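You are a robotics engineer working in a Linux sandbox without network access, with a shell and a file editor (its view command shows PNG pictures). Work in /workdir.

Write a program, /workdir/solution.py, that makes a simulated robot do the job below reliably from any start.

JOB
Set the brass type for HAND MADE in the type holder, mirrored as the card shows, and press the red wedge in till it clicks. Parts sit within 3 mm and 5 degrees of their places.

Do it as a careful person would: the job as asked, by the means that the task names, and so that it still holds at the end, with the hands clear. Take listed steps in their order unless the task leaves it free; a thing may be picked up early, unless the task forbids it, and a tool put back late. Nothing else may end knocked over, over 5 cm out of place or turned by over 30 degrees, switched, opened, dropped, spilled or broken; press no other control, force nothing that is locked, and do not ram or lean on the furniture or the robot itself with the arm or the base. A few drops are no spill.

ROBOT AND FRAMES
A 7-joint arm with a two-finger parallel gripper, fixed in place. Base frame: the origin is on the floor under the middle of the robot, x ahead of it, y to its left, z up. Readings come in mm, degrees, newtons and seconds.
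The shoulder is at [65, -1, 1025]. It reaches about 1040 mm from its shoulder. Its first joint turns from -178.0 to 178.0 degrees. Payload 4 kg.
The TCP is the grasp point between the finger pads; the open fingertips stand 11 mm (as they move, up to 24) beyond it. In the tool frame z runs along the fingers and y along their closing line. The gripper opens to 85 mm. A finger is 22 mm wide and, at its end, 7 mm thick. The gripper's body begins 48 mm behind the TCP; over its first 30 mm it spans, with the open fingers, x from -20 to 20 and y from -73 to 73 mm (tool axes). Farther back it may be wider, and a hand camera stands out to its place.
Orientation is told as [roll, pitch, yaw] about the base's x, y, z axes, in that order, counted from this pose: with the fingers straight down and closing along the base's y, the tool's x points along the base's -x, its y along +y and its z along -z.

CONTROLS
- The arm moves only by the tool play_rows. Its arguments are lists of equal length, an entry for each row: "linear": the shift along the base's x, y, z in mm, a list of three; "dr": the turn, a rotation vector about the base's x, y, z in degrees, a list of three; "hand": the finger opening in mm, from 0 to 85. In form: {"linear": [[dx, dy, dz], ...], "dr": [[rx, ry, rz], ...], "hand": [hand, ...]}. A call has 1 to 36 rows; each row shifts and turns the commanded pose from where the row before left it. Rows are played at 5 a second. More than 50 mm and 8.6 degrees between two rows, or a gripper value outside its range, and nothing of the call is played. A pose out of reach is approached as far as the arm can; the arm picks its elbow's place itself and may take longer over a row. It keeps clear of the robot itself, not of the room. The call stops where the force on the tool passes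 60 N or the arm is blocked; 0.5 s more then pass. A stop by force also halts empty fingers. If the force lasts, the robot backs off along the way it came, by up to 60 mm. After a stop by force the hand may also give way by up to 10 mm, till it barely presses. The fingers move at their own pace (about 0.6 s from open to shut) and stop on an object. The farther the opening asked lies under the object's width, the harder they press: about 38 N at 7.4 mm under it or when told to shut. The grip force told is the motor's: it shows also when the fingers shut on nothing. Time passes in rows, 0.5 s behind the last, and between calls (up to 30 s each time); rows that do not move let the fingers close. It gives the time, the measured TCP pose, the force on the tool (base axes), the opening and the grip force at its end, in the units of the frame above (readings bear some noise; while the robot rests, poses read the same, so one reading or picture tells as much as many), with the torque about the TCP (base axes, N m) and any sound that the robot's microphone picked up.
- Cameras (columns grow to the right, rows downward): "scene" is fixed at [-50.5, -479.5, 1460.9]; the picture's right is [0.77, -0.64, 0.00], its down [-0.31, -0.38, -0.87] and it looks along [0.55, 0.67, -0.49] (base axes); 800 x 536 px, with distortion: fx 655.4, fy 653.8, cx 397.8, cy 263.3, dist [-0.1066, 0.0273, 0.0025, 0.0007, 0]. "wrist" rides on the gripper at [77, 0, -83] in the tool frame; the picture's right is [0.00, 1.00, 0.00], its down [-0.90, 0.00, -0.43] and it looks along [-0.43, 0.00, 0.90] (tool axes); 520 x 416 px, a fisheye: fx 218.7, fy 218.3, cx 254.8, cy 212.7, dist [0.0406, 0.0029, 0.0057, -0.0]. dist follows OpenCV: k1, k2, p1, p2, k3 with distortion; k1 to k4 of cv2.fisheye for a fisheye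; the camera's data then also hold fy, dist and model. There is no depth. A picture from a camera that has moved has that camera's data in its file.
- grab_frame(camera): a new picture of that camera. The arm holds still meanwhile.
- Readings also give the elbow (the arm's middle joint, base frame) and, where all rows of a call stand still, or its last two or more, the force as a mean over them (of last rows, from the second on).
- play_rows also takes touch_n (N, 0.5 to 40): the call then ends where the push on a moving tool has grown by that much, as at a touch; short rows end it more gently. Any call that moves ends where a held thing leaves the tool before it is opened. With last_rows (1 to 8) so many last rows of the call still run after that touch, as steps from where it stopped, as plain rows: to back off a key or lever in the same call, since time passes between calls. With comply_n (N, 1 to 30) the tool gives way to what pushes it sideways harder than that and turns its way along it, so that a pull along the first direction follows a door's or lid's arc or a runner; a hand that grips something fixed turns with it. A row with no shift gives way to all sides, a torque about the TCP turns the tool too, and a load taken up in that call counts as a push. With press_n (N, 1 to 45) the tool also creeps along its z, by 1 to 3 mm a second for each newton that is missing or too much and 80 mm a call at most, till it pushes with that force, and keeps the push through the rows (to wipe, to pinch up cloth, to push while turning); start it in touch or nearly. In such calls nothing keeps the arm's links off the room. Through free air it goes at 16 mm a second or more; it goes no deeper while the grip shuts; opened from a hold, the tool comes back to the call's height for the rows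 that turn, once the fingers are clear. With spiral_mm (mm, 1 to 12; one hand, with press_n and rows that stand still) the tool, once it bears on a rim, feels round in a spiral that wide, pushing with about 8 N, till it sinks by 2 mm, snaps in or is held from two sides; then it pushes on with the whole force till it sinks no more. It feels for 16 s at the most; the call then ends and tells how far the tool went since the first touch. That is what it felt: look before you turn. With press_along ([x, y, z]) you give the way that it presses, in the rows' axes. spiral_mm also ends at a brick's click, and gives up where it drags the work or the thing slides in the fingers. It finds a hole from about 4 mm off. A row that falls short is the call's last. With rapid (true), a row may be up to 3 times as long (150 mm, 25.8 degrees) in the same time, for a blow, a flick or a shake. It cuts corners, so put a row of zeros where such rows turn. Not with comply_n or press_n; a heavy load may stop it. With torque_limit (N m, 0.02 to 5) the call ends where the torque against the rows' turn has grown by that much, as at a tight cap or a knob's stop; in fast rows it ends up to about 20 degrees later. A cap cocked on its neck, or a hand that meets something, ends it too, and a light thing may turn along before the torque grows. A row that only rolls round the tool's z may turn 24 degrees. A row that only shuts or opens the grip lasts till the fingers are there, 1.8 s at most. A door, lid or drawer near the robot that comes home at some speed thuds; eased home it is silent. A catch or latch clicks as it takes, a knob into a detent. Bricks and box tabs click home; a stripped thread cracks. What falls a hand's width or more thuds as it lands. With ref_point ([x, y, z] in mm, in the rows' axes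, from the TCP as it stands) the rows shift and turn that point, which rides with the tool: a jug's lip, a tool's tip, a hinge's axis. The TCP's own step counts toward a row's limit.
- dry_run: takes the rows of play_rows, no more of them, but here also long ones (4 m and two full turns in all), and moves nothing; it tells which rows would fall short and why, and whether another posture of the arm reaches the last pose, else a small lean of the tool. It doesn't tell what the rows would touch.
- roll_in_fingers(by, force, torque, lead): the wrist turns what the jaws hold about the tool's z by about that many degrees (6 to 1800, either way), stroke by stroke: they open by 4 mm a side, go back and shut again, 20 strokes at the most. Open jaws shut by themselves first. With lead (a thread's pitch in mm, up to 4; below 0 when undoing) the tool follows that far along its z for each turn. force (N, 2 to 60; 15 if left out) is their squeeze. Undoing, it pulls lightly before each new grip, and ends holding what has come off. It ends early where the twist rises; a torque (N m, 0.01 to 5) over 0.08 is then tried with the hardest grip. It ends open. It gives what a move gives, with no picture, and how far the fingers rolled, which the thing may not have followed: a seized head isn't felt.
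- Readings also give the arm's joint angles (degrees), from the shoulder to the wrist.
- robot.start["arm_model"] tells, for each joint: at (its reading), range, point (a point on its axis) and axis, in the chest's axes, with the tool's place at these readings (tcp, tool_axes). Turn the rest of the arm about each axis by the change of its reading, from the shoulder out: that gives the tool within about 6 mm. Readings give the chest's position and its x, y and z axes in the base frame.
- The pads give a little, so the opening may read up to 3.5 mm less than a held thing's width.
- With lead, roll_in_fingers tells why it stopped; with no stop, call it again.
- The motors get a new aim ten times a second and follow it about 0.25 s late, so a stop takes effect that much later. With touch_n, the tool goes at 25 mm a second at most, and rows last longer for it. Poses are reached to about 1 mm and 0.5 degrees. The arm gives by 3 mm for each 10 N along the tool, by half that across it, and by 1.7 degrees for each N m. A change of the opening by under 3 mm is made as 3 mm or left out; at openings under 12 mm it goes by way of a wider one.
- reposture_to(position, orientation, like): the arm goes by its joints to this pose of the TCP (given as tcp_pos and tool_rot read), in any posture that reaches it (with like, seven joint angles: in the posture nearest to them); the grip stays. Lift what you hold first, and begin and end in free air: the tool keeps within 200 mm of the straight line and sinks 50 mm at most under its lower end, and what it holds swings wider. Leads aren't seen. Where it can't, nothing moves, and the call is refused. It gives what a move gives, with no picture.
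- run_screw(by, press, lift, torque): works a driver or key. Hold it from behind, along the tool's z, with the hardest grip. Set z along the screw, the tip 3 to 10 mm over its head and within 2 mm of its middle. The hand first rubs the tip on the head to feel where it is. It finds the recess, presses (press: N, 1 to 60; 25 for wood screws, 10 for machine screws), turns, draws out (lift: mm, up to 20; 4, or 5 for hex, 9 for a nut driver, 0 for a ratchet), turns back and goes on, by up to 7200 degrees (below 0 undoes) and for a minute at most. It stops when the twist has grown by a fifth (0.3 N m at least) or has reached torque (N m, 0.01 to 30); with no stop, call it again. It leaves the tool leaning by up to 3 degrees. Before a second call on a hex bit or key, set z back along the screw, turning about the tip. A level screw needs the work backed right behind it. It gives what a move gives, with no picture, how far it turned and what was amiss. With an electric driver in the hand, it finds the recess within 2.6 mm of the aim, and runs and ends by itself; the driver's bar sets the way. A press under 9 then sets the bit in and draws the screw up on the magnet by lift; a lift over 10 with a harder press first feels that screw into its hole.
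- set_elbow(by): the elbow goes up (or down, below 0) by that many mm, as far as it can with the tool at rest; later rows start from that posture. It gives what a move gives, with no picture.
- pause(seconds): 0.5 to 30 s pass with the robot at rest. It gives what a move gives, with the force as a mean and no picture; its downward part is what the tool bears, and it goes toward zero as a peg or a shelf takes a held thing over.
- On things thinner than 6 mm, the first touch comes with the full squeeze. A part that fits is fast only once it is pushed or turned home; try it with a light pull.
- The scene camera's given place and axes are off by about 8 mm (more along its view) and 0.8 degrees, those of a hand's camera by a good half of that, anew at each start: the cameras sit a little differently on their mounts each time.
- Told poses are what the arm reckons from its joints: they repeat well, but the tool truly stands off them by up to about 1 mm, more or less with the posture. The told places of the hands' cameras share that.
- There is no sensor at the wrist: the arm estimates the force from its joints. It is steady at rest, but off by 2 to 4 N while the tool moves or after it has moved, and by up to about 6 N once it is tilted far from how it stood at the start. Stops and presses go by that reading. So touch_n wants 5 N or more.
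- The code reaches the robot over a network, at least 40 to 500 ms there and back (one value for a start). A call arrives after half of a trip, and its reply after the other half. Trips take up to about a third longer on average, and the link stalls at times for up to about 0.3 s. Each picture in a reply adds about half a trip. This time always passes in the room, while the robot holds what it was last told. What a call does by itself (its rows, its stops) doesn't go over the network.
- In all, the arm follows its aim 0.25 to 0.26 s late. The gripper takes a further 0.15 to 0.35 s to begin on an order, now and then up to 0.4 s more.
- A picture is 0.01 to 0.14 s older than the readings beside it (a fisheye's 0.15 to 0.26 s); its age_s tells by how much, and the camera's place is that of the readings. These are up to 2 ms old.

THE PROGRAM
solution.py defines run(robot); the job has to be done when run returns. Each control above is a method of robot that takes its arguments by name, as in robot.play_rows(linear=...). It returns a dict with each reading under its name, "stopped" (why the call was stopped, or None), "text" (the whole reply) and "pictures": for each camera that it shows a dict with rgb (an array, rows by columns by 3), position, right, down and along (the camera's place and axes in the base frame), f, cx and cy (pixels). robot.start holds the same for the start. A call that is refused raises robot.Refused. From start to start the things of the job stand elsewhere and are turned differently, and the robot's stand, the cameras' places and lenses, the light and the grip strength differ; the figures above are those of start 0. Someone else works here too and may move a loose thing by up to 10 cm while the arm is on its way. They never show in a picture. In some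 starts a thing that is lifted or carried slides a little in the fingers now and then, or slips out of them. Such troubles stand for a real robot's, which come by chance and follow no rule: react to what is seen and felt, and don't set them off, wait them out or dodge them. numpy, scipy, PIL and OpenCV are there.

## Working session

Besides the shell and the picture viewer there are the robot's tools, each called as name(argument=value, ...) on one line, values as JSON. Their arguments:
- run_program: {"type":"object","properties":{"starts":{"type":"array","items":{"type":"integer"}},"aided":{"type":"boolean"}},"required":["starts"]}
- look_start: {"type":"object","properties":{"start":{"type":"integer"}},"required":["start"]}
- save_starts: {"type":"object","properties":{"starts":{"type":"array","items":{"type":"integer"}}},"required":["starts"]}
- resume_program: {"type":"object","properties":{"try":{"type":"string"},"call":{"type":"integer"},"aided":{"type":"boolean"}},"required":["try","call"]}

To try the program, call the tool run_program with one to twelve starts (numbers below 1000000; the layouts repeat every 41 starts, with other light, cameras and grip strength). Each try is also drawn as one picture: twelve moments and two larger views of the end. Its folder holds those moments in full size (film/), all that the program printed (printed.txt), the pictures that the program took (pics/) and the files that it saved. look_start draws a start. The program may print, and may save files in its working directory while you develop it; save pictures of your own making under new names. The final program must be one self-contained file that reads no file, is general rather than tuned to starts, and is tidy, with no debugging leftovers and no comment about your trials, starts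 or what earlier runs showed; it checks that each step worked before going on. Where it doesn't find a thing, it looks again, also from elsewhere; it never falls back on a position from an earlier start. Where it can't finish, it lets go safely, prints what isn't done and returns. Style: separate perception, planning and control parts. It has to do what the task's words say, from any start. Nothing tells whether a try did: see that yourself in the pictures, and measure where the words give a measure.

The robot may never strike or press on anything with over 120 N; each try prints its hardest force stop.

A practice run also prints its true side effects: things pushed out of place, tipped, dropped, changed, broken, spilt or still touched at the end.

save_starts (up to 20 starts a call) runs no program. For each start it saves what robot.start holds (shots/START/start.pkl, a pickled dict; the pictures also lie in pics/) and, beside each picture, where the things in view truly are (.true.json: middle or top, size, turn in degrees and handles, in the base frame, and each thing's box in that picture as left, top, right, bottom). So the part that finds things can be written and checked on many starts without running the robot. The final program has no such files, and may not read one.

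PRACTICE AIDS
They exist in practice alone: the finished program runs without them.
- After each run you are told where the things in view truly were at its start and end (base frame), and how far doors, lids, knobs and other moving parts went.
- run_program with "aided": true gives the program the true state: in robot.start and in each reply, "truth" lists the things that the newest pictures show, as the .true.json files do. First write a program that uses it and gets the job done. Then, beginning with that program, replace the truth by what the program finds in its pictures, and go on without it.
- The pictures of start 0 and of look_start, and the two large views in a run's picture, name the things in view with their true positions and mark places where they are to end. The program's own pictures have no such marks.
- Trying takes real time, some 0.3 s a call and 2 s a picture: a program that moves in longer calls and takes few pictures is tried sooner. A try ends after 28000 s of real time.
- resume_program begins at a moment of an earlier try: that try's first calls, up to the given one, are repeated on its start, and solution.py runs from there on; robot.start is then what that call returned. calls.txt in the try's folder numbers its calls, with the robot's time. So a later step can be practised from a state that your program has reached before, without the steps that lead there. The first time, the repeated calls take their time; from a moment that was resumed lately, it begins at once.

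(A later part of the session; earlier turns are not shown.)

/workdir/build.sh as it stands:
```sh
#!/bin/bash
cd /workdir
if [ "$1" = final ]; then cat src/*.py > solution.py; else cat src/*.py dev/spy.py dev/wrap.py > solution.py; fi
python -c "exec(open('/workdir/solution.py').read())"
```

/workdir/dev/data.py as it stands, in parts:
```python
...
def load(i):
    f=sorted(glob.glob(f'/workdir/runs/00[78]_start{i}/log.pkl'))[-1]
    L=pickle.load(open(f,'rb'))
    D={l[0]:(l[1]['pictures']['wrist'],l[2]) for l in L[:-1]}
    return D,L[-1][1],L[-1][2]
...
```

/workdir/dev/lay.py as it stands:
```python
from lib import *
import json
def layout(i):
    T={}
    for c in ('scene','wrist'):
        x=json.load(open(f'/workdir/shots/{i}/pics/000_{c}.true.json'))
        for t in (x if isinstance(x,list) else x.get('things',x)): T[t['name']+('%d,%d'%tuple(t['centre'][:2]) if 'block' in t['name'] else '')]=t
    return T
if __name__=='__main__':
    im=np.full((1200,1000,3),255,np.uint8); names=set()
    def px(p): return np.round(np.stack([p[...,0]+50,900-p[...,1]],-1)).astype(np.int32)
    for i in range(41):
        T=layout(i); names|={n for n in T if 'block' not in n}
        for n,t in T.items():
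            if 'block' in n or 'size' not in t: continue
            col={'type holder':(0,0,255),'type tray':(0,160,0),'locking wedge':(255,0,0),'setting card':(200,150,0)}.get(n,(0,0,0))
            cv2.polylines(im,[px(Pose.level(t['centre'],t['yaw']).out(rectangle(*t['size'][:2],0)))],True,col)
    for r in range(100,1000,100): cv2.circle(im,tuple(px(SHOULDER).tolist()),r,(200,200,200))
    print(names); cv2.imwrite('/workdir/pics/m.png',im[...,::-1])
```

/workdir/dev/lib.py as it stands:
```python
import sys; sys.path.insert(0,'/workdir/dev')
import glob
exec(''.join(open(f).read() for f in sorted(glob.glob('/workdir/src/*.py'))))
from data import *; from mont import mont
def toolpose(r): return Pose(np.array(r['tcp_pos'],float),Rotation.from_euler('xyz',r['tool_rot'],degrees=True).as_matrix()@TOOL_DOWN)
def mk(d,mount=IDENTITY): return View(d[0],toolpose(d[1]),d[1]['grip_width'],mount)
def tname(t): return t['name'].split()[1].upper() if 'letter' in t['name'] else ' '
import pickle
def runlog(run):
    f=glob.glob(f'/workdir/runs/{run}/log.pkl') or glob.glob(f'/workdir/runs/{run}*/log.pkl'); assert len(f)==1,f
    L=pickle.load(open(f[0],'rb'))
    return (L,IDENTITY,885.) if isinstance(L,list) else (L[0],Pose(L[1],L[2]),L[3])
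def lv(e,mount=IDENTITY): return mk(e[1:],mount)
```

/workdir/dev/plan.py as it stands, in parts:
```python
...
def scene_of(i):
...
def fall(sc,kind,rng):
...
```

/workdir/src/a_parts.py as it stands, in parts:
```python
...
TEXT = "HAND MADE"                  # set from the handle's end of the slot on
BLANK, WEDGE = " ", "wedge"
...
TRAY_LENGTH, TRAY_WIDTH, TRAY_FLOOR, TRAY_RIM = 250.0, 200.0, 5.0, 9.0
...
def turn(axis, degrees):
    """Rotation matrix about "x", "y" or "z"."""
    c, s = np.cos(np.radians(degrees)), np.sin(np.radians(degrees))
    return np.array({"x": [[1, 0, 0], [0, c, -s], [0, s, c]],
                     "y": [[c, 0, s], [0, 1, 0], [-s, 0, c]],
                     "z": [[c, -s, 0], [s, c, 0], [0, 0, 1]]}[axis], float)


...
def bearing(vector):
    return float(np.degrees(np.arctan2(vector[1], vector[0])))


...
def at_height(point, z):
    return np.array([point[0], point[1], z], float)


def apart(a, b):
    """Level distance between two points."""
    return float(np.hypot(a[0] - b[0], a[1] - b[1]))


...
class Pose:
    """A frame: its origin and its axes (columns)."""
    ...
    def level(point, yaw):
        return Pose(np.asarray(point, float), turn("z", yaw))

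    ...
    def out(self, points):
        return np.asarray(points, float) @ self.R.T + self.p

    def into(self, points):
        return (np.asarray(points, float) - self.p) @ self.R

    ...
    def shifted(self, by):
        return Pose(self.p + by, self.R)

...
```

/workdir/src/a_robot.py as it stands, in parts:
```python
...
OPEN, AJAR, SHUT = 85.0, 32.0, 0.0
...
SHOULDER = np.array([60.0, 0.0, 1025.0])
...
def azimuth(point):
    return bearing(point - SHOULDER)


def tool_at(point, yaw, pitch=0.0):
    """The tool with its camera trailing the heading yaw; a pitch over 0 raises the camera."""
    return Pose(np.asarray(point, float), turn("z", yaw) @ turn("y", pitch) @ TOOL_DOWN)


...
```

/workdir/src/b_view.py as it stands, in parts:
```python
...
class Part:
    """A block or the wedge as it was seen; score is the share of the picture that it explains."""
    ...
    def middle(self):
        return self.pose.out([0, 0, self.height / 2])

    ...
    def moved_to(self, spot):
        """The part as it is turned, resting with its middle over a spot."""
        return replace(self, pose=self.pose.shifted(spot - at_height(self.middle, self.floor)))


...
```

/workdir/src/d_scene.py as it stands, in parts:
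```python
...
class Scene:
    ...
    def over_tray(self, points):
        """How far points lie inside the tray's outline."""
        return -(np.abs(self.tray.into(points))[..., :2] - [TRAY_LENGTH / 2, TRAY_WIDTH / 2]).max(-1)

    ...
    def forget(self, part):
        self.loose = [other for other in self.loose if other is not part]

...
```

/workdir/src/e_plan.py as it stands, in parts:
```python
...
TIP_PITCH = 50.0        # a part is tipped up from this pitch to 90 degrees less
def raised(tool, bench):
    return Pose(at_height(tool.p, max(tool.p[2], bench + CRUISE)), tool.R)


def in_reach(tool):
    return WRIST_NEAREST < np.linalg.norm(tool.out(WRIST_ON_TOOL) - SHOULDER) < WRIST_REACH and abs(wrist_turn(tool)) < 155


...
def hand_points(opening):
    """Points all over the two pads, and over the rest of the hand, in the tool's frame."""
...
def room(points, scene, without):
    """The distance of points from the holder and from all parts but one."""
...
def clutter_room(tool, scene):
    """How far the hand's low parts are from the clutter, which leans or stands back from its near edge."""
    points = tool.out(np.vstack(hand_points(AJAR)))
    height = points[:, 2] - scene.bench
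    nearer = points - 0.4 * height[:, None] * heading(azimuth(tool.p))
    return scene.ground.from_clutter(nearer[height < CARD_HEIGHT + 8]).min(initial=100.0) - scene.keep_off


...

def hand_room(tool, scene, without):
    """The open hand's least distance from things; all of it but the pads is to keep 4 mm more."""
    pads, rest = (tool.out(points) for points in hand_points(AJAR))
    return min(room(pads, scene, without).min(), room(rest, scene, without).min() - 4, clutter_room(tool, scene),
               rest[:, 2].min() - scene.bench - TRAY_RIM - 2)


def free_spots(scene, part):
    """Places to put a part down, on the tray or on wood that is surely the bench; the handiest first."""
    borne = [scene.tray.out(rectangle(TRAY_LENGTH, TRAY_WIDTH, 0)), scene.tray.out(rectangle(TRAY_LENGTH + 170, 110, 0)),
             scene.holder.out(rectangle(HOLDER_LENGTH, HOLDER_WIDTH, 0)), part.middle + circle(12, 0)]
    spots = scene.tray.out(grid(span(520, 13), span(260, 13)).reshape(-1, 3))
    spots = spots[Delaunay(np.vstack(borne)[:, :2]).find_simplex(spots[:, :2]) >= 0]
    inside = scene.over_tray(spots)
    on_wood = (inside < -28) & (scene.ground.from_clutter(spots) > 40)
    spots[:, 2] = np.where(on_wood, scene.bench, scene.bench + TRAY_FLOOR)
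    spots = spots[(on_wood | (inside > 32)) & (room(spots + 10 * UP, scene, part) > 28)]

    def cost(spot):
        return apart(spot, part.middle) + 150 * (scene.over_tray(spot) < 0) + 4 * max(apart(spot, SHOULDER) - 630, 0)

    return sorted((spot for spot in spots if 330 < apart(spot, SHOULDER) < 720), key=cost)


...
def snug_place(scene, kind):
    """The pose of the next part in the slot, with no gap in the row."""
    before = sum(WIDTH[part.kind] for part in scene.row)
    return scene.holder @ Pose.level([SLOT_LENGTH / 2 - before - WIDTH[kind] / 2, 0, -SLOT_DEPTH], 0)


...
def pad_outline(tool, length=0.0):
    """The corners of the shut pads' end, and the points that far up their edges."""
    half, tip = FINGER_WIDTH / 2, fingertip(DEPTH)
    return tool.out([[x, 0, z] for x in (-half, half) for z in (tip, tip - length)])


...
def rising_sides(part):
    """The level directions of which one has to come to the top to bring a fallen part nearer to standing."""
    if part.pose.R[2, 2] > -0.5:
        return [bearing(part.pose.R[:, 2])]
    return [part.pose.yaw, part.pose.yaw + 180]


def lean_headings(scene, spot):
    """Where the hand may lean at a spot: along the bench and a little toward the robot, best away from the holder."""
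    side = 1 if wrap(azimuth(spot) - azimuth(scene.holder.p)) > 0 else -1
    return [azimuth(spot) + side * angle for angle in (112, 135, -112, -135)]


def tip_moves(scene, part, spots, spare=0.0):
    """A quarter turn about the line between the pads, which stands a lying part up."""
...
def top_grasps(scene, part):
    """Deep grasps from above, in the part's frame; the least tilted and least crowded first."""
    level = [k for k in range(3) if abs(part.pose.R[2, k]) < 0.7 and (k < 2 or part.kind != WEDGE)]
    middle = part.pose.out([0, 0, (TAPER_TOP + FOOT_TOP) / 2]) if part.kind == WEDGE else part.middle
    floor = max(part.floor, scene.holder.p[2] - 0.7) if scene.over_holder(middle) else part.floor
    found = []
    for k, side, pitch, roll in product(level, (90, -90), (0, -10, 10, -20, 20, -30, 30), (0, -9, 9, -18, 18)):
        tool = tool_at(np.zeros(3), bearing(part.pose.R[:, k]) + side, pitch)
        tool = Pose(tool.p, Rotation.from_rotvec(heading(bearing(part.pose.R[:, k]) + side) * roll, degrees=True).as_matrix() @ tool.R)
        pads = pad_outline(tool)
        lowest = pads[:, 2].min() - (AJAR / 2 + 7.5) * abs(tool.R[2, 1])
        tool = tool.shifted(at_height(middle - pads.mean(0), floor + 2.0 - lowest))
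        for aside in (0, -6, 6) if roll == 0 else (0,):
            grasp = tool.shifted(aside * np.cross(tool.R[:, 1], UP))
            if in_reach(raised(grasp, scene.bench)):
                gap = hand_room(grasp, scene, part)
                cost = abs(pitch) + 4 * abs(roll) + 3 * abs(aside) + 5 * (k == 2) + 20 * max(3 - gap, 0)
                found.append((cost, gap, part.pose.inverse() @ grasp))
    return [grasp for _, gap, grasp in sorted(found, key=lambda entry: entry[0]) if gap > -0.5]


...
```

```bash
cd /workdir && cat > dev/t7.py <<'E'
from plan import *
seed=int(sys.argv[1])
rng=np.random.default_rng(seed); sc=scene_of(seed%41); n=rng.integers(10); K=list(TEXT)+[WEDGE]
for k in K[:n]:
    p=min((p for p in sc.loose if p.kind==k),key=lambda p:apart(p.middle,SHOULDER)); sc.forget(p); sc.row.append(Part(k,snug_place(sc,k)))
q=fall(sc,K[n],rng)
print('part',q.middle.round(),q.pose.R.round(1).tolist(),'grasps',len(top_grasps(sc,q)))
sp=free_spots(sc,q); print('spots',len(sp),[tuple(s.round().astype(int)) for s in sp[:60]])
print('tray',sc.tray.p,sc.tray.yaw,'holder',sc.holder.p,sc.holder.yaw)
for spot in sp[:30]:
  for lean in lean_headings(sc,spot):
    side=rising_sides(q)[0]
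    there = replace(q, pose=Pose(spot, turn("z", lean-side) @ q.pose.R)).moved_to(spot)
    after = replace(sc, loose=[there if other is q else other for other in sc.loose])
    side=rising_sides(there)[0]
    foot = Pose.level(at_height(there.middle, there.floor), side)
    foot = foot.shifted(foot.R[:, 0] * foot.into(there.corners)[:, 0].min())
    tool = tool_at(np.zeros(3), 0, TIP_PITCH); pads = pad_outline(tool)
    pick = foot @ tool.shifted([pads[:, 0].max() - pads[:, 0].min() + 2.2, 0, 1.5] - pads[pads[:, 2].argmin()])
    pads, rest = (pick.out(points) for points in hand_points(AJAR))
    print(spot.round(),round(lean-azimuth(spot)),in_reach(raised(pick,885)),np.round([room(pads, after, there).min(), room(rest, after, there).min() - 4, clutter_room(pick, after), rest[:, 2].min() - 885 - TRAY_RIM - 2],1), bool(next(tip_moves(after,there,[spot],2.5),None)))
E
python dev/t7.py 42 | head -70
```

```text
part [356. 380. 896.] [[1.0, -0.2, -0.0], [-0.2, -1.0, -0.0], [0.0, 0.0, -1.0]] grasps 72
spots 94 [(np.int64(239), np.int64(460), np.int64(890)), (np.int64(218), np.int64(425), np.int64(890)), (np.int64(229), np.int64(452), np.int64(890)), (np.int64(219), np.int64(443), np.int64(890)), (np.int64(230), np.int64(470), np.int64(890)), (np.int64(362), np.int64(378), np.int64(885)), (np.int64(220), np.int64(462), np.int64(890)), (np.int64(353), np.int64(388), np.int64(885)), (np.int64(352), np.int64(370), np.int64(885)), (np.int64(211), np.int64(453), np.int64(890)), (np.int64(222), np.int64(480), np.int64(890)), (np.int64(212), np.int64(472), np.int64(890)), (np.int64(345), np.int64(398), np.int64(885)), (np.int64(202), np.int64(463), np.int64(890)), (np.int64(355), np.int64(406), np.int64(885)), (np.int64(312), np.int64(317), np.int64(885)), (np.int64(320), np.int64(307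), np.int64(885)), (np.int64(329), np.int64(298), np.int64(885)), (np.int64(302), np.int64(309), np.int64(885)), (np.int64(310), np.int64(299), np.int64(885)), (np.int64(337), np.int64(288), np.int64(885)), (np.int64(319), np.int64(289), np.int64(885)), (np.int64(283), np.int64(310), np.int64(885)), (np.int64(275), np.int64(320), np.int64(885)), (np.int64(292), np.int64(300), np.int64(885)), (np.int64(266), np.int64(330), np.int64(885)), (np.int64(346), np.int64(278), np.int64(885)), (np.int64(327), np.int64(279), np.int64(885)), (np.int64(301), np.int64(290), np.int64(885)), (np.int64(309), np.int64(280), np.int64(885)), (np.int64(354), np.int64(268), np.int64(885)), (np.int64(336), np.int64(269), np.int64(885)), (np.int64(274), np.int64(301), np.int64(885)), (np.int64(265), np.int64(311), np.int64(885)), (np.int64(282), np.int64(292), np.int64(885)), (np.int64(257), np.int64(321), np.int64(885)), (np.int64(363), np.int64(258), np.int64(885)), (np.int64(381), np.int64(257), np.int64(885)), (np.int64(255), np.int64(303), np.int64(885)), (np.int64(247), np.int64(312), np.int64(885)), (np.int64(390), np.int64(247), np.int64(885)), (np.int64(130), np.int64(625), np.int64(885)), (np.int64(121), np.int64(616), np.int64(885)), (np.int64(111), np.int64(608), np.int64(885)), (np.int64(101), np.int64(599), np.int64(885)), (np.int64(91), np.int64(591), np.int64(885)), (np.int64(81), np.int64(582), np.int64(885)), (np.int64(72), np.int64(574), np.int64(885)), (np.int64(112), np.int64(626), np.int64(885)), (np.int64(102), np.int64(617), np.int64(885)), (np.int64(62), np.int64(565), np.int64(885)), (np.int64(92), np.int64(609), np.int64(885)), (np.int64(83), np.int64(600), np.int64(885)), (np.int64(52), np.int64(556), np.int64(885)), (np.int64(73), np.int64(592), np.int64(885)), (np.int64(42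), np.int64(548), np.int64(885)), (np.int64(63), np.int64(583), np.int64(885)), (np.int64(53), np.int64(575), np.int64(885)), (np.int64(94), np.int64(627), np.int64(885)), (np.int64(84), np.int64(619), np.int64(885))]
tray [203.28640622 481.37715867 890.        ] -49.0 holder [441.01662229 277.38913712 921.        ] -40.0
[239. 460. 890.] 112 True [14.6 -4.  90.   6. ] False
[239. 460. 890.] 135 True [11.5 -2.2 90.   6. ] False
[239. 460. 890.] -112 True [ 9.5 -4.  48.3  6. ] False
[239. 460. 890.] -135 True [13.5 -0.3 82.6  6. ] False
[218. 425. 890.] 112 True [ 6.1  1.4 90.   6. ] False
[218. 425. 890.] 135 True [ 2.8 -4.  90.   6. ] False
[218. 425. 890.] -112 True [ 0. -4. 83.  6.] False
[218. 425. 890.] -135 True [ 0.5 -4.  90.   6. ] False
[229. 452. 890.] 112 True [15.2 -4.  90.   6. ] False
[229. 452. 890.] 135 True [11.8 -4.  90.   6. ] False
[229. 452. 890.] -112 True [11.4 -4.  59.6  6. ] False
[229. 452. 890.] -135 True [ 7.1 -4.  90.   6. ] False
[219. 443. 890.] 112 True [ 6.7 -4.  90.   6. ] False
[219. 443. 890.] 135 True [14.  -0.3 90.   6. ] False
[219. 443. 890.] -112 True [13.  -4.  70.9  6. ] False
[219. 443. 890.] -135 True [ 5.8 -4.  90.   6. ] False
[230. 470. 890.] 112 True [12.2 -4.  90.   6. ] False
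[230. 470. 890.] 135 True [15.5  0.1 90.   6. ] False
[230. 470. 890.] -112 True [10.3 -2.  47.4  6. ] False
[230. 470. 890.] -135 True [10.7 -4.  88.1  6. ] False
[362. 378. 885.] 112 True [11.5 -0.5 26.5  1. ] False
[362. 378. 885.] 135 True [11.4  2.3 33.3  1. ] False
[362. 378. 885.] -112 True [ 8.3 -4.  10.9  1. ] False
[362. 378. 885.] -135 True [ 0.5 -4.  27.5  1. ] False
[220. 462. 890.] 112 True [11.3 -4.  90.   6. ] False
[220. 462. 890.] 135 True [17.4 -1.5 90.   6. ] False
[220. 462. 890.] -112 True [23.  -2.8 58.5  6. ] False
[220. 462. 890.] -135 True [20.1 -2.7 90.   6. ] False
[353. 388. 885.] 112 True [ 3.  -2.7 30.6  1. ] False
[353. 388. 885.] 135 True [ 9.6 -1.4 39.2  1. ] False
[353. 388. 885.] -112 True [13.  -4.   8.5  1. ] False
[353. 388. 885.] -135 True [10.1 -4.  26.4  1. ] False
[352. 370. 885.] 112 True [ 6.9 -1.9 39.5  1. ] False
[352. 370. 885.] 135 True [13.3  0.4 46.   1. ] False
[352. 370. 885.] -112 True [ 3.4 -4.  23.6  1. ] False
[352. 370. 885.] -135 True [ 0.  -4.  40.4  1. ] False
[211. 453. 890.] 112 True [ 3.2 -4.  90.   6. ] False
[211. 453. 890.] 135 True [ 9.2 -4.  90.   6. ] False
[211. 453. 890.] -112 True [12.5 -4.  69.6  6. ] False
[211. 453. 890.] -135 True [ 9.9 -4.  90.   6. ] False
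[222. 480. 890.] 112 True [ 0. -4. 90.  6.] False
[222. 480. 890.] 135 True [ 2.8 -4.  90.   6. ] False
[222. 480. 890.] -112 True [ 8.2 -4.  46.   6. ] False
[222. 480. 890.] -135 True [11.1 -2.4 90.   6. ] False
[212. 472. 890.] 112 True [ 0. -4. 90.  6.] False
[212. 472. 890.] 135 True [ 5.4 -4.  90.   6. ] False
[212. 472. 890.] -112 True [20.9  1.3 56.9  6. ] False
[212. 472. 890.] -135 True [21.   2.8 90.   6. ] False
[345. 398. 885.] 112 True [ 5.3 -4.  38.2  1. ] False
[345. 398. 885.] 135 True [ 3.1 -2.9 46.6  1. ] False
[345. 398. 885.] -112 True [11.1 -4.   6.1  1. ] False
[345. 398. 885.] -135 True [ 3.6 -4.  27.1  1. ] False
[202. 463. 890.] 112 True [ 3. -4. 90.  6.] False
[202. 463. 890.] 135 True [ 7.8 -4.  90.   6. ] False
[202. 463. 890.] -112 True [13.2 -0.3 67.6  6. ] False
[202. 463. 890.] -135 True [ 8.3 -4.  90.   6. ] False
[355. 406. 885.] 112 True [18.1 -1.6 29.2  1. ] False
[355. 406. 885.] 135 True [16.  -4.  36.6  1. ] False
[355. 406. 885.] -112 True [23.8 -4.  -6.5  1. ] False
[355. 406. 885.] -135 True [16.2 -4.  14.3  1. ] False
[312. 317. 885.] 112 True [ 0.9 -4.  90.   1. ] False
[312. 317. 885.] 135 True [ 4.7  3.5 90.   1. ] False
[312. 317. 885.] -112 True [13.1 -4.  89.4  1. ] False
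[312. 317. 885.] -135 True [17.8  5.4 90.   1. ] False
[320. 307. 885.] 112 True [ 7.4 -3.6 90.   1. ] False
[320. 307. 885.] 135 True [14.9  5.  90.   1. ] False
[320. 307. 885.] -112 True [10.7 -4.  90.   1. ] FalseException ignored on flushing sys.stdout:
BrokenPipeError: [Errno 32] Broken pipe
```

```bash
cd /workdir && python - <<'E'
import re
p='src/e_plan.py'; s=open(p).read()
old=s[s.index('def hand_room'):s.index('def free_spots')]
new='''def hand_room(tool, scene, without):
    """The open hand's least distance from things; all of it but the pads is to keep 4 mm more."""
    pads, rest = (tool.out(points) for points in hand_points(AJAR))
    at_rim = pads[np.abs(scene.over_tray(pads) - 3) < 7]
    over_floor = rest[:, 2] - scene.bench - TRAY_RIM * (scene.over_tray(rest) > -10)
    return min(room(pads, scene, without).min(), room(rest, scene, without).min() - 4, clutter_room(tool, scene),
               at_rim[:, 2].min(initial=np.inf) - scene.bench - TRAY_RIM + 2, over_floor.min() - 2)


'''
s=s.replace(old,new)
old=s[s.index("    for k, side, pitch, roll in product"):s.index("        pads = pad_outline(tool)\n        lowest")]
new='''    for k, side, pitch, roll in product(level, (90, -90), (0, -10, 10, -20, 20, -30, 30), (0, -9, 9, -18, 18)):
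        tool = Pose(np.zeros(3), turn("z", bearing(part.pose.R[:, k]) + side) @ turn("x", roll)) @ tool_at(np.zeros(3), 0, pitch)
'''
s=s.replace(old,new)
open(p,'w').write(s)
E
python dev/plan.py plain | tail -42 & (cd /workdir; for s in 23 27 34 42 47 57 69 81 94 99; do python dev/plan.py fall $s $((s+1)) v; done); wait
```

```text
   H [517. 306. 896.] -> [501. 299. 908.] pitch 20 wt 4 46
   H [501. 300. 896.] -> [489. 302. 892.] pitch 50 wt -45 134
   H [501. 300. 892.] -> [492. 318. 892.] pitch -30 wt -135 134
   H [489. 308. 892.] -> [490. 307. 885.] pitch 50 wt 45 134
   H [490. 306. 896.] -> None pitch 0 wt 134 101
23:5 times [0.34 0.8  0.99]
   H [459. 401. 896.] -> [418. 359. 908.] pitch -20 wt 58 44
   H [418. 361. 896.] -> [407. 364. 892.] pitch 50 wt 46 111
   H [417. 359. 892.] -> [409. 361. 892.] pitch 10 wt 111 45
   H [407. 350. 892.] -> [409. 350. 885.] pitch 50 wt 47 110
   H [407. 350. 896.] -> None pitch 0 wt 112 110
27:5 times [0.18 0.58 0.76]

34 FAIL None stage 0 [639. 287. 892.] z[ 0.2 -1.   0. ] gap 3
 times [0.63 0.63 0.63]
   H [356. 380. 896.] -> [319. 289. 908.] pitch -10 wt 29 -22
   H [319. 289. 896.] -> [308. 293. 892.] pitch 50 wt 71 110
   H [318. 290. 892.] -> [320. 277. 892.] pitch 0 wt 113 -68
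   H [309. 282. 892.] -> [309. 280. 885.] pitch 50 wt -70 109
   H [308. 281. 896.] -> None pitch 0 wt 110 111
42:5 times [0.19 0.68 0.98]
   H [464. 232. 896.] -> [449. 233. 908.] pitch 30 wt -4 -46
   H [449. 233. 896.] -> [451. 222. 892.] pitch 50 wt 47 -110
   H [449. 233. 892.] -> [441. 248. 892.] pitch 10 wt -21 45
   H [430. 251. 892.] -> [430. 250. 885.] pitch 50 wt -44 133
   H [429. 252. 896.] -> None pitch -12 wt 132 109
47:5 times [0.38 0.77 1.02]
   H [315. 459. 896.] -> [ 14. 624. 908.] pitch 20 wt -5 -69
   H [ 13. 623. 896.] -> [  4. 619. 892.] pitch 50 wt -69 111
   H [ 15. 623. 892.] -> [  6. 628. 892.] pitch 10 wt -70 112
   H [ -3. 623. 892.] -> [ -4. 622. 885.] pitch 50 wt -71 110
   H [ -4. 624. 896.] -> None pitch 0 wt 112 94
57:5 times [0.37 0.81 0.91]
   H [465. 315. 930.] -> [397. 344. 894.] pitch 0 wt -14 111
   H [387. 347. 894.] -> [386. 348. 885.] pitch 50 wt -70 134
   H [386. 348. 896.] -> [295. 455. 890.] pitch 30 wt -47 -23
   H [296. 456. 902.] -> None pitch 0 wt 67 104
69:4 times [0.19 0.75 0.92]
   H [226. 414. 898.] -> [223. 336. 894.] pitch 20 wt 114 -22
   H [231. 328. 894.] -> [186. 449. 890.] pitch 50 wt 70 110
   H [186. 450. 902.] -> None pitch 0 wt 24 102
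81:3 times [0.41 0.99 1.14]
   H [503. -22. 928.] -> [458.  25. 892.] pitch 10 wt 98 -69
   H [453.  35. 892.] -> [453.  35. 885.] pitch 50 wt -71 110
   H [452.  33. 896.] -> None pitch 0 wt 112 97
94:3 times [0.02 0.29 0.36]
0 [1, 1, 1, 1, 1, 1, 1, 1, 1, 3]
1 [1, 1, 1, 1, 1, 1, 1, 1, 1, 3]
2 [1, 1, 1, 1, 1, 1, 1, 2, 1, 3]
3 [1, 1, 1, 1, 1, 1, 1, 1, 1, 3]
4 [1, 1, 1, 1, 1, 1, 1, 1, 1, 3]
5 [1, 1, 1, 1, 1, 1, 1, 2, 1, 3]
6 [1, 1, 1, 1, 1, 1, 1, 1, 1, 2]
7 [1, 1, 1, 1, 1, 1, 1, 1, 1, 3]
8 [1, 1, 1, 1, 1, 2, 1, 1, 1, 3]
9 [1, 1, 1, 1, 1, 1, 1, 1, 1, 3]
10 [1, 1, 1, 1, 1, 1, 1, 1, 1, 3]
11 [1, 1, 1, 1, 1, 1, 1, 1, 1, 3]
12 [1, 1, 1, 1, 1, 1, 1, 1, 1, 3]
13 [1, 1, 1, 1, 1, 1, 1, 1, 1, 3]
14 [1, 1, 1, 1, 1, 2, 1, 1, 1, 2]
15 [1, 1, 1, 1, 1, 1, 1, 1, 1, 3]
16 [1, 1, 1, 1, 1, 1, 1, 1, 1, 3]
17 [1, 1, 1, 1, 1, 1, 1, 1, 1, 3]
18 [1, 1, 1, 1, 1, 1, 1, 1, 1, 3]
19 [1, 1, 1, 1, 1, 1, 1, 1, 1, 3]
20 [1, 1, 1, 1, 1, 1, 1, 1, 1, 3]
21 [1, 1, 1, 1, 1, 1, 1, 1, 1, 3]
22 [1, 1, 2, 1, 1, 2, 1, 2, 1, 2]
23 [1, 1, 1, 1, 1, 1, 1, 1, 1, 3]
24 [1, 1, 1, 1, 1, 1, 1, 1, 1, 2]
25 [1, 1, 1, 1, 1, 1, 1, 1, 1, 3]
26 [1, 1, 1, 1, 1, 1, 1, 1, 1, 3]
27 [1, 1, 1, 1, 1, 1, 1, 1, 1, 2]
28 [1, 1, 1, 1, 1, 1, 1, 1, 1, 3]
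29 [1, 1, 1, 1, 1, 1, 1, 1, 1, 3]
30 [1, 1, 1, 1, 1, 1, 1, 2, 1, 3]
31 [1, 1, 1, 1, 1, 1, 1, 2, 1, 3]
32 [1, 1, 2, 1, 1, 1, 1, 2, 1, 3]
33 [1, 1, 1, 1, 1, 1, 1, 1, 1, 3]
34 [1, 1, 1, 1, 1, 1, 1, 1, 1, 3]
35 [1, 1, 1, 1, 1, 1, 1, 1, 1, 3]
36 [1, 1, 1, 1, 1, 1, 1, 1, 1, 3]
37 [1, 1, 1, 1, 1, 1, 1, 1, 1, 3]
38 [1, 1, 1, 1, 1, 1, 1, 1, 1, 2]
39 [1, 1, 1, 1, 1, 1, 1, 1, 1, 3]
40 [1, 1, 1, 1, 1, 1, 1, 1, 1, 2]
times [0.   0.1  0.92]

99 FAIL None stage 9 [384. 277. 894.] z[ 0.4 -0.9  0. ] gap 9
 times [0.19 0.19 0.19]
```

```bash
cd /workdir && ./build.sh
```

```text
(no output)
```

run_program(starts=[11,37,13,28], aided=true)

```text
start 11: the program ran to its end; ended at 516 s after 275 calls; force stops 0; side effects: none; picture: runs/019_start11/film.png
truly, at the start (base frame, mm): type holder middle [522.0, 279.0, 903.0], turned -70.0 degrees; letter h type block middle [297.0, 509.0, 902.0], turned -47.0 degrees; letter a type block middle [185.0, 556.0, 902.0], turned 134.0 degrees; letter n type block middle [306.0, 586.0, 902.0], turned -54.0 degrees; letter d type block middle [289.0, 431.0, 902.0], turned -48.0 degrees; blank type block middle [228.0, 592.0, 900.0], turned -45.0 degrees; letter m type block middle [375.0, 503.0, 902.0], turned -53.0 degrees; letter a type block middle [263.0, 550.0, 902.0], turned -46.0 degrees; letter d type block middle [271.0, 628.0, 902.0], turned 127.0 degrees; letter e type block middle [254.0, 473.0, 902.0], turned 38.0 degrees; locking wedge middle [386.0, 625.0, 893.0], turned 150.0 degrees; letter l type block middle [332.0, 467.0, 902.0], turned 132.0 degrees; letter t type block middle [220.0, 515.0, 902.0], turned -53.0 degrees; letter k type block middle [340.0, 545.0, 902.0], turned -46.0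 degrees; type tray middle [280.0, 530.0, 889.0], turned -50.0 degrees; setting card middle [634.0, 394.0, 945.0], turned -45.0 degrees
truly, at the end (base frame, mm): type holder middle [522.0, 279.0, 903.0], turned -70.0 degrees; letter h type block middle [527.0, 266.0, 923.0], turned -70.0 degrees; letter a type block middle [522.0, 280.0, 923.0], turned -70.0 degrees; letter n type block middle [517.0, 295.0, 923.0], turned -70.0 degrees; letter d type block middle [512.0, 309.0, 923.0], turned -70.0 degrees; blank type block middle [507.0, 321.0, 921.0], turned -70.0 degrees; letter m type block middle [502.0, 335.0, 923.0], turned -70.0 degrees; letter a type block middle [497.0, 351.0, 923.0], turned -70.0 degrees; letter d type block middle [492.0, 366.0, 923.0], turned -70.0 degrees; letter e type block middle [487.0, 379.0, 923.0], turned -70.0 degrees; locking wedge middle [481.0, 394.0, 927.0], turned 110.0 degrees; letter l type block middle [332.0, 467.0, 902.0], turned 132.0 degrees; letter k type block middle [340.0, 545.0, 902.0], turned -46.0 degrees; type tray middle [280.0, 530.0, 889.0], turned -50.0 degrees; letter t type block middle [220.0, 515.0, 902.0], turned -53.0 degrees; setting card middle [634.0, 394.0, 945.0], turned -45.0 degrees
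truly, parts that move: gauge lift key slides from 0 (shut) to 16 (open) mm: -0 at the start, -0 to -0 on the way, -0 at the end; gauge foot slides from 0 (shut) to 16 (open) mm: -0 at the start, -0 to -0 on the way, -0 at the end; burnisher switch turns from 0 (shut) to 50 (open) degrees: -0 at the start, -0 to -0 on the way, -0 at the end
[c118] Setback: the letter M isn't where it was.
[c274] The type is set and the wedge has clicked in.

start 37: the program ran to its end; ended at 581 s after 363 calls; force stops 0; side effects: none; picture: runs/019_start37/film.png
truly, at the start (base frame, mm): type holder middle [452.0, 262.0, 903.0], turned -41.0 degrees; letter h type block middle [240.0, 486.0, 902.0], turned -35.0 degrees; letter a type block middle [120.0, 509.0, 902.0], turned 146.0 degrees; letter n type block middle [232.0, 564.0, 902.0], turned -42.0 degrees; letter d type block middle [247.0, 409.0, 902.0], turned -36.0 degrees; blank type block middle [155.0, 553.0, 900.0], turned -33.0 degrees; letter m type block middle [317.0, 497.0, 902.0], turned -41.0 degrees; letter a type block middle [197.0, 520.0, 902.0], turned -34.0 degrees; letter d type block middle [190.0, 597.0, 902.0], turned 139.0 degrees; letter e type block middle [205.0, 442.0, 902.0], turned 50.0 degrees; locking wedge middle [356.0, 246.0, 893.0], turned -179.0 degrees; letter t type block middle [163.0, 476.0, 902.0], turned -41.0 degrees; type tray middle [219.0, 503.0, 889.0], turned -38.0 degrees; letter l type block middle [282.0, 453.0, 902.0], turned 144.0 degrees; letter k type block middle [274.0, 530.0, 902.0], turned -34.0 degrees
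truly, at the end (base frame, mm): type holder middle [452.0, 262.0, 903.0], turned -41.0 degrees; letter h type block middle [463.0, 253.0, 923.0], turned -41.0 degrees; letter a type block middle [451.0, 263.0, 923.0], turned -41.0 degrees; letter n type block middle [440.0, 273.0, 923.0], turned -41.0 degrees; letter d type block middle [428.0, 283.0, 923.0], turned -41.0 degrees; blank type block middle [418.0, 292.0, 921.0], turned -41.0 degrees; letter m type block middle [408.0, 301.0, 923.0], turned -41.0 degrees; letter a type block middle [395.0, 312.0, 923.0], turned -41.0 degrees; letter d type block middle [383.0, 322.0, 923.0], turned -41.0 degrees; letter e type block middle [373.0, 332.0, 923.0], turned -42.0 degrees; locking wedge middle [386.0, 254.0, 893.0], turned 89.0 degrees; setting card middle [563.0, 323.0, 945.0], turned -45.0 degrees; letter l type block middle [282.0, 453.0, 902.0], turned 144.0 degrees; letter t type block middle [163.0, 476.0, 902.0], turned -41.0 degrees; type tray middle [219.0, 503.0, 889.0], turned -38.0 degrees; letter k type block middle [275.0, 530.0, 902.0], turned -34.0 degrees
truly, parts that move: gauge lift key slides from 0 (shut) to 16 (open) mm: -0 at the start, -0 to -0 on the way, -0 at the end; burnisher switch turns from 0 (shut) to 50 (open) degrees: -0 at the start, -0 to -0 on the way, -0 at the end; gauge foot slides from 0 (shut) to 16 (open) mm: -0 at the start, -0 to -0 on the way, -0 at the end; burnishing wheel turns from 0 (shut) to 360 (open) degrees: 0 at the start, 0 to 0 on the way, 0 at the end; hot stamping press ram slides from 0 (shut) to 65 (open) mm: -0 at the start, -0 to -0 on the way, -0 at the end
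[c164] Setback: the arm stopped in row 4: the held thing left the tool; the commanded pose is now the measured one.
[c263] Setback: the arm stopped in row 5: the held thing left the tool; the commanded pose is now the measured one.
[c295] Setback: the fingers met something on their way to the wedge.
[c328] Setback: the fingers met something on their way to the wedge.
[c361] Setback: the fingers met something on their way to the wedge.
[c362] Not finished: of 'HAND MADE', 'HAND MADE' is set; the wedge is not locked.

start 13: the program ran to its end; ended at 451 s after 226 calls; force stops 0; side effects: none; picture: runs/019_start13/film.png
truly, at the start (base frame, mm): type holder middle [530.0, 261.0, 903.0], turned -52.0 degrees; letter h type block middle [291.0, 504.0, 902.0], turned -30.0 degrees; letter a type block middle [170.0, 516.0, 902.0], turned 151.0 degrees; letter n type block middle [276.0, 580.0, 902.0], turned -37.0 degrees; letter d type block middle [306.0, 427.0, 902.0], turned -31.0 degrees; blank type block middle [201.0, 563.0, 900.0], turned -28.0 degrees; letter m type block middle [367.0, 521.0, 902.0], turned -36.0 degrees; letter a type block middle [246.0, 533.0, 902.0], turned -29.0 degrees; letter d type block middle [231.0, 610.0, 902.0], turned 144.0 degrees; letter e type block middle [260.0, 457.0, 902.0], turned 55.0 degrees; locking wedge middle [363.0, 308.0, 893.0], turned 123.0 degrees; setting card middle [599.0, 359.0, 945.0], turned -45.0 degrees; letter l type block middle [336.0, 474.0, 902.0], turned 149.0 degrees
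truly, at the end (base frame, mm): type holder middle [530.0, 261.0, 903.0], turned -52.0 degrees; letter h type block middle [539.0, 250.0, 923.0], turned -52.0 degrees; letter a type block middle [530.0, 263.0, 923.0], turned -52.0 degrees; letter n type block middle [520.0, 275.0, 923.0], turned -52.0 degrees; letter d type block middle [511.0, 287.0, 923.0], turned -52.0 degrees; blank type block middle [503.0, 297.0, 921.0], turned -52.0 degrees; letter m type block middle [494.0, 308.0, 923.0], turned -52.0 degrees; letter a type block middle [484.0, 322.0, 923.0], turned -52.0 degrees; letter d type block middle [474.0, 334.0, 923.0], turned -52.0 degrees; letter e type block middle [465.0, 345.0, 923.0], turned -52.0 degrees; locking wedge middle [455.0, 358.0, 927.0], turned 128.0 degrees; letter l type block middle [336.0, 474.0, 902.0], turned 149.0 degrees; setting card middle [599.0, 359.0, 945.0], turned -45.0 degrees; letter t type block middle [215.0, 486.0, 902.0], turned -36.0 degrees; type tray middle [268.0, 519.0, 889.0], turned -33.0 degrees; letter k type block middle [322.0, 551.0, 902.0], turned -29.0 degrees
truly, parts that move: gauge lift key slides from 0 (shut) to 16 (open) mm: -0 at the start, -0 to -0 on the way, -0 at the end; burnisher switch turns from 0 (shut) to 50 (open) degrees: -0 at the start, -0 to -0 on the way, -0 at the end; gauge foot slides from 0 (shut) to 16 (open) mm: -0 at the start, -0 to -0 on the way, -0 at the end
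[c225] The type is set and the wedge has clicked in.

start 28: the program ran to its end; ended at 23 s after 10 calls; force stops 0; side effects: none; picture: runs/019_start28/film.png
truly, at the start (base frame, mm): type holder middle [510.0, 223.0, 903.0], turned -50.0 degrees; letter h type block middle [291.0, 472.0, 902.0], turned -25.0 degrees; letter a type block middle [170.0, 474.0, 902.0], turned 156.0 degrees; letter n type block middle [270.0, 547.0, 902.0], turned -32.0 degrees; letter d type block middle [312.0, 397.0, 902.0], turned -26.0 degrees; blank type block middle [196.0, 523.0, 900.0], turned -23.0 degrees; letter m type block middle [365.0, 495.0, 902.0], turned -31.0 degrees; letter a type block middle [244.0, 497.0, 902.0], turned -24.0 degrees; letter d type block middle [223.0, 572.0, 902.0], turned 149.0 degrees; letter e type block middle [264.0, 422.0, 902.0], turned 60.0 degrees; locking wedge middle [364.0, 173.0, 893.0], turned -56.0 degrees; setting card middle [599.0, 288.0, 945.0], turned -45.0 degrees; letter l type block middle [339.0, 446.0, 902.0], turned 154.0 degrees
truly, at the end (base frame, mm): type holder middle [510.0, 223.0, 903.0], turned -50.0 degrees; letter h type block middle [291.0, 472.0, 902.0], turned -25.0 degrees; letter a type block middle [170.0, 474.0, 902.0], turned 156.0 degrees; letter n type block middle [270.0, 547.0, 902.0], turned -32.0 degrees; letter d type block middle [312.0, 397.0, 902.0], turned -26.0 degrees; blank type block middle [196.0, 523.0, 900.0], turned -23.0 degrees; letter m type block middle [365.0, 495.0, 902.0], turned -31.0 degrees; letter a type block middle [244.0, 497.0, 902.0], turned -24.0 degrees; letter d type block middle [223.0, 572.0, 902.0], turned 149.0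 degrees; letter e type block middle [264.0, 422.0, 902.0], turned 60.0 degrees; locking wedge middle [364.0, 173.0, 893.0], turned -56.0 degrees; letter t type block middle [217.0, 448.0, 902.0], turned -31.0 degrees; letter l type block middle [339.0, 446.0, 902.0], turned 154.0 degrees; type tray middle [267.0, 484.0, 889.0], turned -28.0 degrees; letter k type block middle [318.0, 521.0, 902.0], turned -24.0 degrees; wooden edge slicker middle [441.0, 588.0, 897.0], turned -43.0 degrees
[c1] Setback: the arm stopped in row 15: the arm was blocked; the commanded pose is now the measured one.
[c3] Setback: a pose was out of reach.
[c5] Setback: a pose was out of reach.
[c7] Setback: a pose was out of reach.
[c9] Setback: a pose was out of reach.
[c10] Not finished: of 'HAND MADE', '' is set; the wedge is not locked.
```

```bash
cd /workdir; cat runs/019_start28/trace.txt | cut -c1-900; python - <<'E'
import pickle
s=pickle.load(open('shots/28/start.pkl','rb'))
for k,v in s.items():
    if k not in('pictures','text'): print(k,v)
E
```

```text
1 play_rows go<travel<survey n15 d[-200.4  420.1  -64.4] r[ 0.  8. -4.] h85 {} | clock: 7.5; tcp_pos: [251.6, 328.7, 1150.7]; tool_rot: [3.5, 4.2, -2.0]; ft_force: [-1.0, 0.1, -1.1]; mean force: [-1.09, 0.13, -1.11]; moment: [0.19, -0.53, -0.14]; grip_width: 85.1; grip_force: 0.0; joint angles: [176.5, -24.1, 92.4, 79.9, 19.7, 95.3, 97.2]; stops so far: 1; stopped in row 15: the arm was blocked; the commanded pose is now the measured one
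# PRINT Setback: the arm stopped in row 15: the arm was blocked; the commanded pose is now the measured one.
2 play_rows grip<let_go n3 d[0. 0. 0.] r[0. 0. 0.] h32 {} | clock: 9.4; tcp_pos: [251.6, 328.7, 1150.7]; tool_rot: [3.5, 4.2, -2.0]; ft_force: [-1.0, 0.1, -1.1]; mean force: [-1.07, 0.15, -1.12]; moment: [0.19, -0.52, -0.12]; grip_width: 31.6; grip_force: 0.1; joint angles: [176.5, -24.1, 92.4, 79.9, 19.7, 95.3, 97.2]; stops so far: 1
3 play_rows go<travel<survey n9 d[-152.6  164.   -28.6] r[-4.  4.  5.] h85 {} | clock: 11.2; tcp_pos: [251.6, 328.7, 1150.7]; tool_rot: [3.5, 4.2, -2.0]; ft_force: [-1.0, 0.1, -1.2]; moment: [0.18, -0.53, -0.13]; grip_width: 85.1; grip_force: 0.1; joint angles: [176.5, -24.1, 92.4, 79.9, 19.7, 95.2, 97.2]; out of reach, approached as far as the arm can: row 2 (row 2: joint 1 at its end (1 is at the shoulder); short by 38.0 mm and 1.0 degrees); stops so far: 1
# PRINT Setback: a pose was out of reach.
4 play_rows grip<let_go n3 d[0. 0. 0.] r[0. 0. 0.] h32 {} | clock: 13.0; tcp_pos: [251.6, 328.7, 1150.7]; tool_rot: [3.5, 4.2, -2.0]; ft_force: [-1.0, 0.1, -1.1]; mean force: [-1.02, 0.14, -1.15]; moment: [0.19, -0.52, -0.13]; grip_width: 31.6; grip_force: 0.0; joint angles: [176.5, -24.1, 92.4, 79.9, 19.7, 95.3, 97.2]; stops so far: 1
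5 play_rows go<travel<survey n10 d[-87.3 235.4 -28.6] r[-3.  4. -2.] h85 {} | clock: 14.6; tcp_pos: [251.6, 328.7, 1150.7]; tool_rot: [3.5, 4.2, -2.0]; ft_force: [-1.0, 0.1, -1.2]; moment: [0.19, -0.52, -0.13]; grip_width: 84.8; grip_force: 0.0; joint angles: [176.5, -24.1, 92.4, 79.9, 19.7, 95.3, 97.2]; out of reach, approached as far as the arm can: row 2 (row 2: joint 1 at its end (1 is at the shoulder); short by 36.0 mm and 1.0 degrees); stops so far: 1
# PRINT Setback: a pose was out of reach.
6 play_rows grip<let_go n3 d[0. 0. 0.] r[0. 0. 0.] h32 {} | clock: 16.4; tcp_pos: [251.6, 328.7, 1150.7]; tool_rot: [3.5, 4.2, -2.0]; ft_force: [-1.1, 0.1, -1.2]; mean force: [-1.02, 0.13, -1.18]; moment: [0.19, -0.53, -0.14]; grip_width: 32.5; grip_force: 0.1; joint angles: [176.5, -24.1, 92.4, 79.9, 19.7, 95.3, 97.2]; stops so far: 1
7 play_rows go<travel<survey n10 d[-154.7  204.   -28.6] r[-4.  4.  5.] h85 {} | clock: 18.0; tcp_pos: [251.6, 328.7, 1150.7]; tool_rot: [3.5, 4.2, -2.0]; ft_force: [-1.0, 0.1, -1.2]; moment: [0.19, -0.53, -0.12]; grip_width: 85.1; grip_force: 0.0; joint angles: [176.5, -24.1, 92.4, 79.9, 19.7, 95.3, 97.2]; out of reach, approached as far as the arm can: row 2 (row 2: joint 1 at its end (1 is at the shoulder); short by 37.0 mm and 1.0 degrees); stops so far: 1
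# PRINT Setback: a pose was out of reach.
8 play_rows grip<let_go n3 d[0. 0. 0.] r[0. 0. 0.] h32 {} | clock: 19.6; tcp_pos: [251.6, 328.7, 1150.7]; tool_rot: [3.5, 4.2, -2.0]; ft_force: [-1.0, 0.1, -1.2]; mean force: [-1.01, 0.15, -1.18]; moment: [0.2, -0.52, -0.13]; grip_width: 32.8; grip_force: 0.0; joint angles: [176.5, -24.1, 92.4, 79.9, 19.7, 95.2, 97.2]; stops so far: 1
9 play_rows go<travel<survey n8 d[-92.9 155.6 -28.6] r[-3.  4. -2.] h85 {} | clock: 21.2; tcp_pos: [251.6, 328.7, 1150.7]; tool_rot: [3.5, 4.2, -2.0]; ft_force: [-1.0, 0.1, -1.2]; moment: [0.19, -0.52, -0.13]; grip_width: 84.8; grip_force: 0.1; joint angles: [176.5, -24.1, 92.4, 79.9, 19.7, 95.2, 97.2]; out of reach, approached as far as the arm can: row 2 (row 2: joint 1 at its end (1 is at the shoulder); short by 37.0 mm and 1.0 degrees); stops so far: 1
# PRINT Setback: a pose was out of reach.
10 play_rows grip<let_go n3 d[0. 0. 0.] r[0. 0. 0.] h32 {} | clock: 23.2; tcp_pos: [251.6, 328.7, 1150.7]; tool_rot: [3.5, 4.2, -2.0]; ft_force: [-1.0, 0.1, -1.2]; mean force: [-1.0, 0.13, -1.19]; moment: [0.19, -0.52, -0.13]; grip_width: 31.9; grip_force: 0.2; joint angles: [176.5, -24.1, 92.4, 79.9, 19.7, 95.2, 97.2]; stops so far: 1
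# PRINT Not finished: of 'HAND MADE', '' is set; the wedge is not locked.
stopped None
clock 0.0
tcp_pos [361.9, 104.1, 1186.5]
tool_rot [0.0, -0.1, 0.0]
ft_force [0.0, 0.0, 0.0]
moment [0.0, 0.0, 0.0]
grip_width 85.1
grip_force 0.1
joint angles [121.3, -18.1, 77.1, 81.1, 18.1, 102.3, 139.2]
elbow [134.0, -101.0, 1426.8]
chest position [0.1, 0.0, 1024.9]
chest axes [[1.0, 0.0004, 0.0], [-0.0004, 1.0, 0.0], [0.0, 0.0, 1.0]]
arm_model {'at': [121.25, -18.12, 77.09, 81.15, 18.1, 102.35, 139.21], 'range': [[-175.0, 175.0], [-126.0, 126.0], [-175.0, 175.0], [2.0, 145.0], [-175.0, 175.0], [-117.0, 117.0], [-175.0, 175.0]], 'point': [[60.0, 0.0, -128.4], [64.6, 2.8, 0.0], [104.0, -49.9, 199.9], [133.7, -101.5, 401.8], [283.5, 35.8, 448.5], [361.7, 103.5, 471.3], [361.8, 103.8, 303.9]], 'axis': [[0.0, 0.0, 1.0], [-0.8549, -0.5188, 0.0], [-0.1614, 0.2659, -0.9504], [-0.6715, 0.6761, 0.3032], [-0.7394, -0.638, -0.2149], [-0.6533, 0.7571, -0.0002], [-0.001, -0.0006, 1.0]], 'slides': [False, False, False, False, False, False, False], 'tcp': [361.9, 103.8, 161.8], 'tool_axes': [[-1.0, 0.0001, -0.001], [0.0001, 1.0, 0.0006], [0.001, 0.0006, -1.0]]}
```

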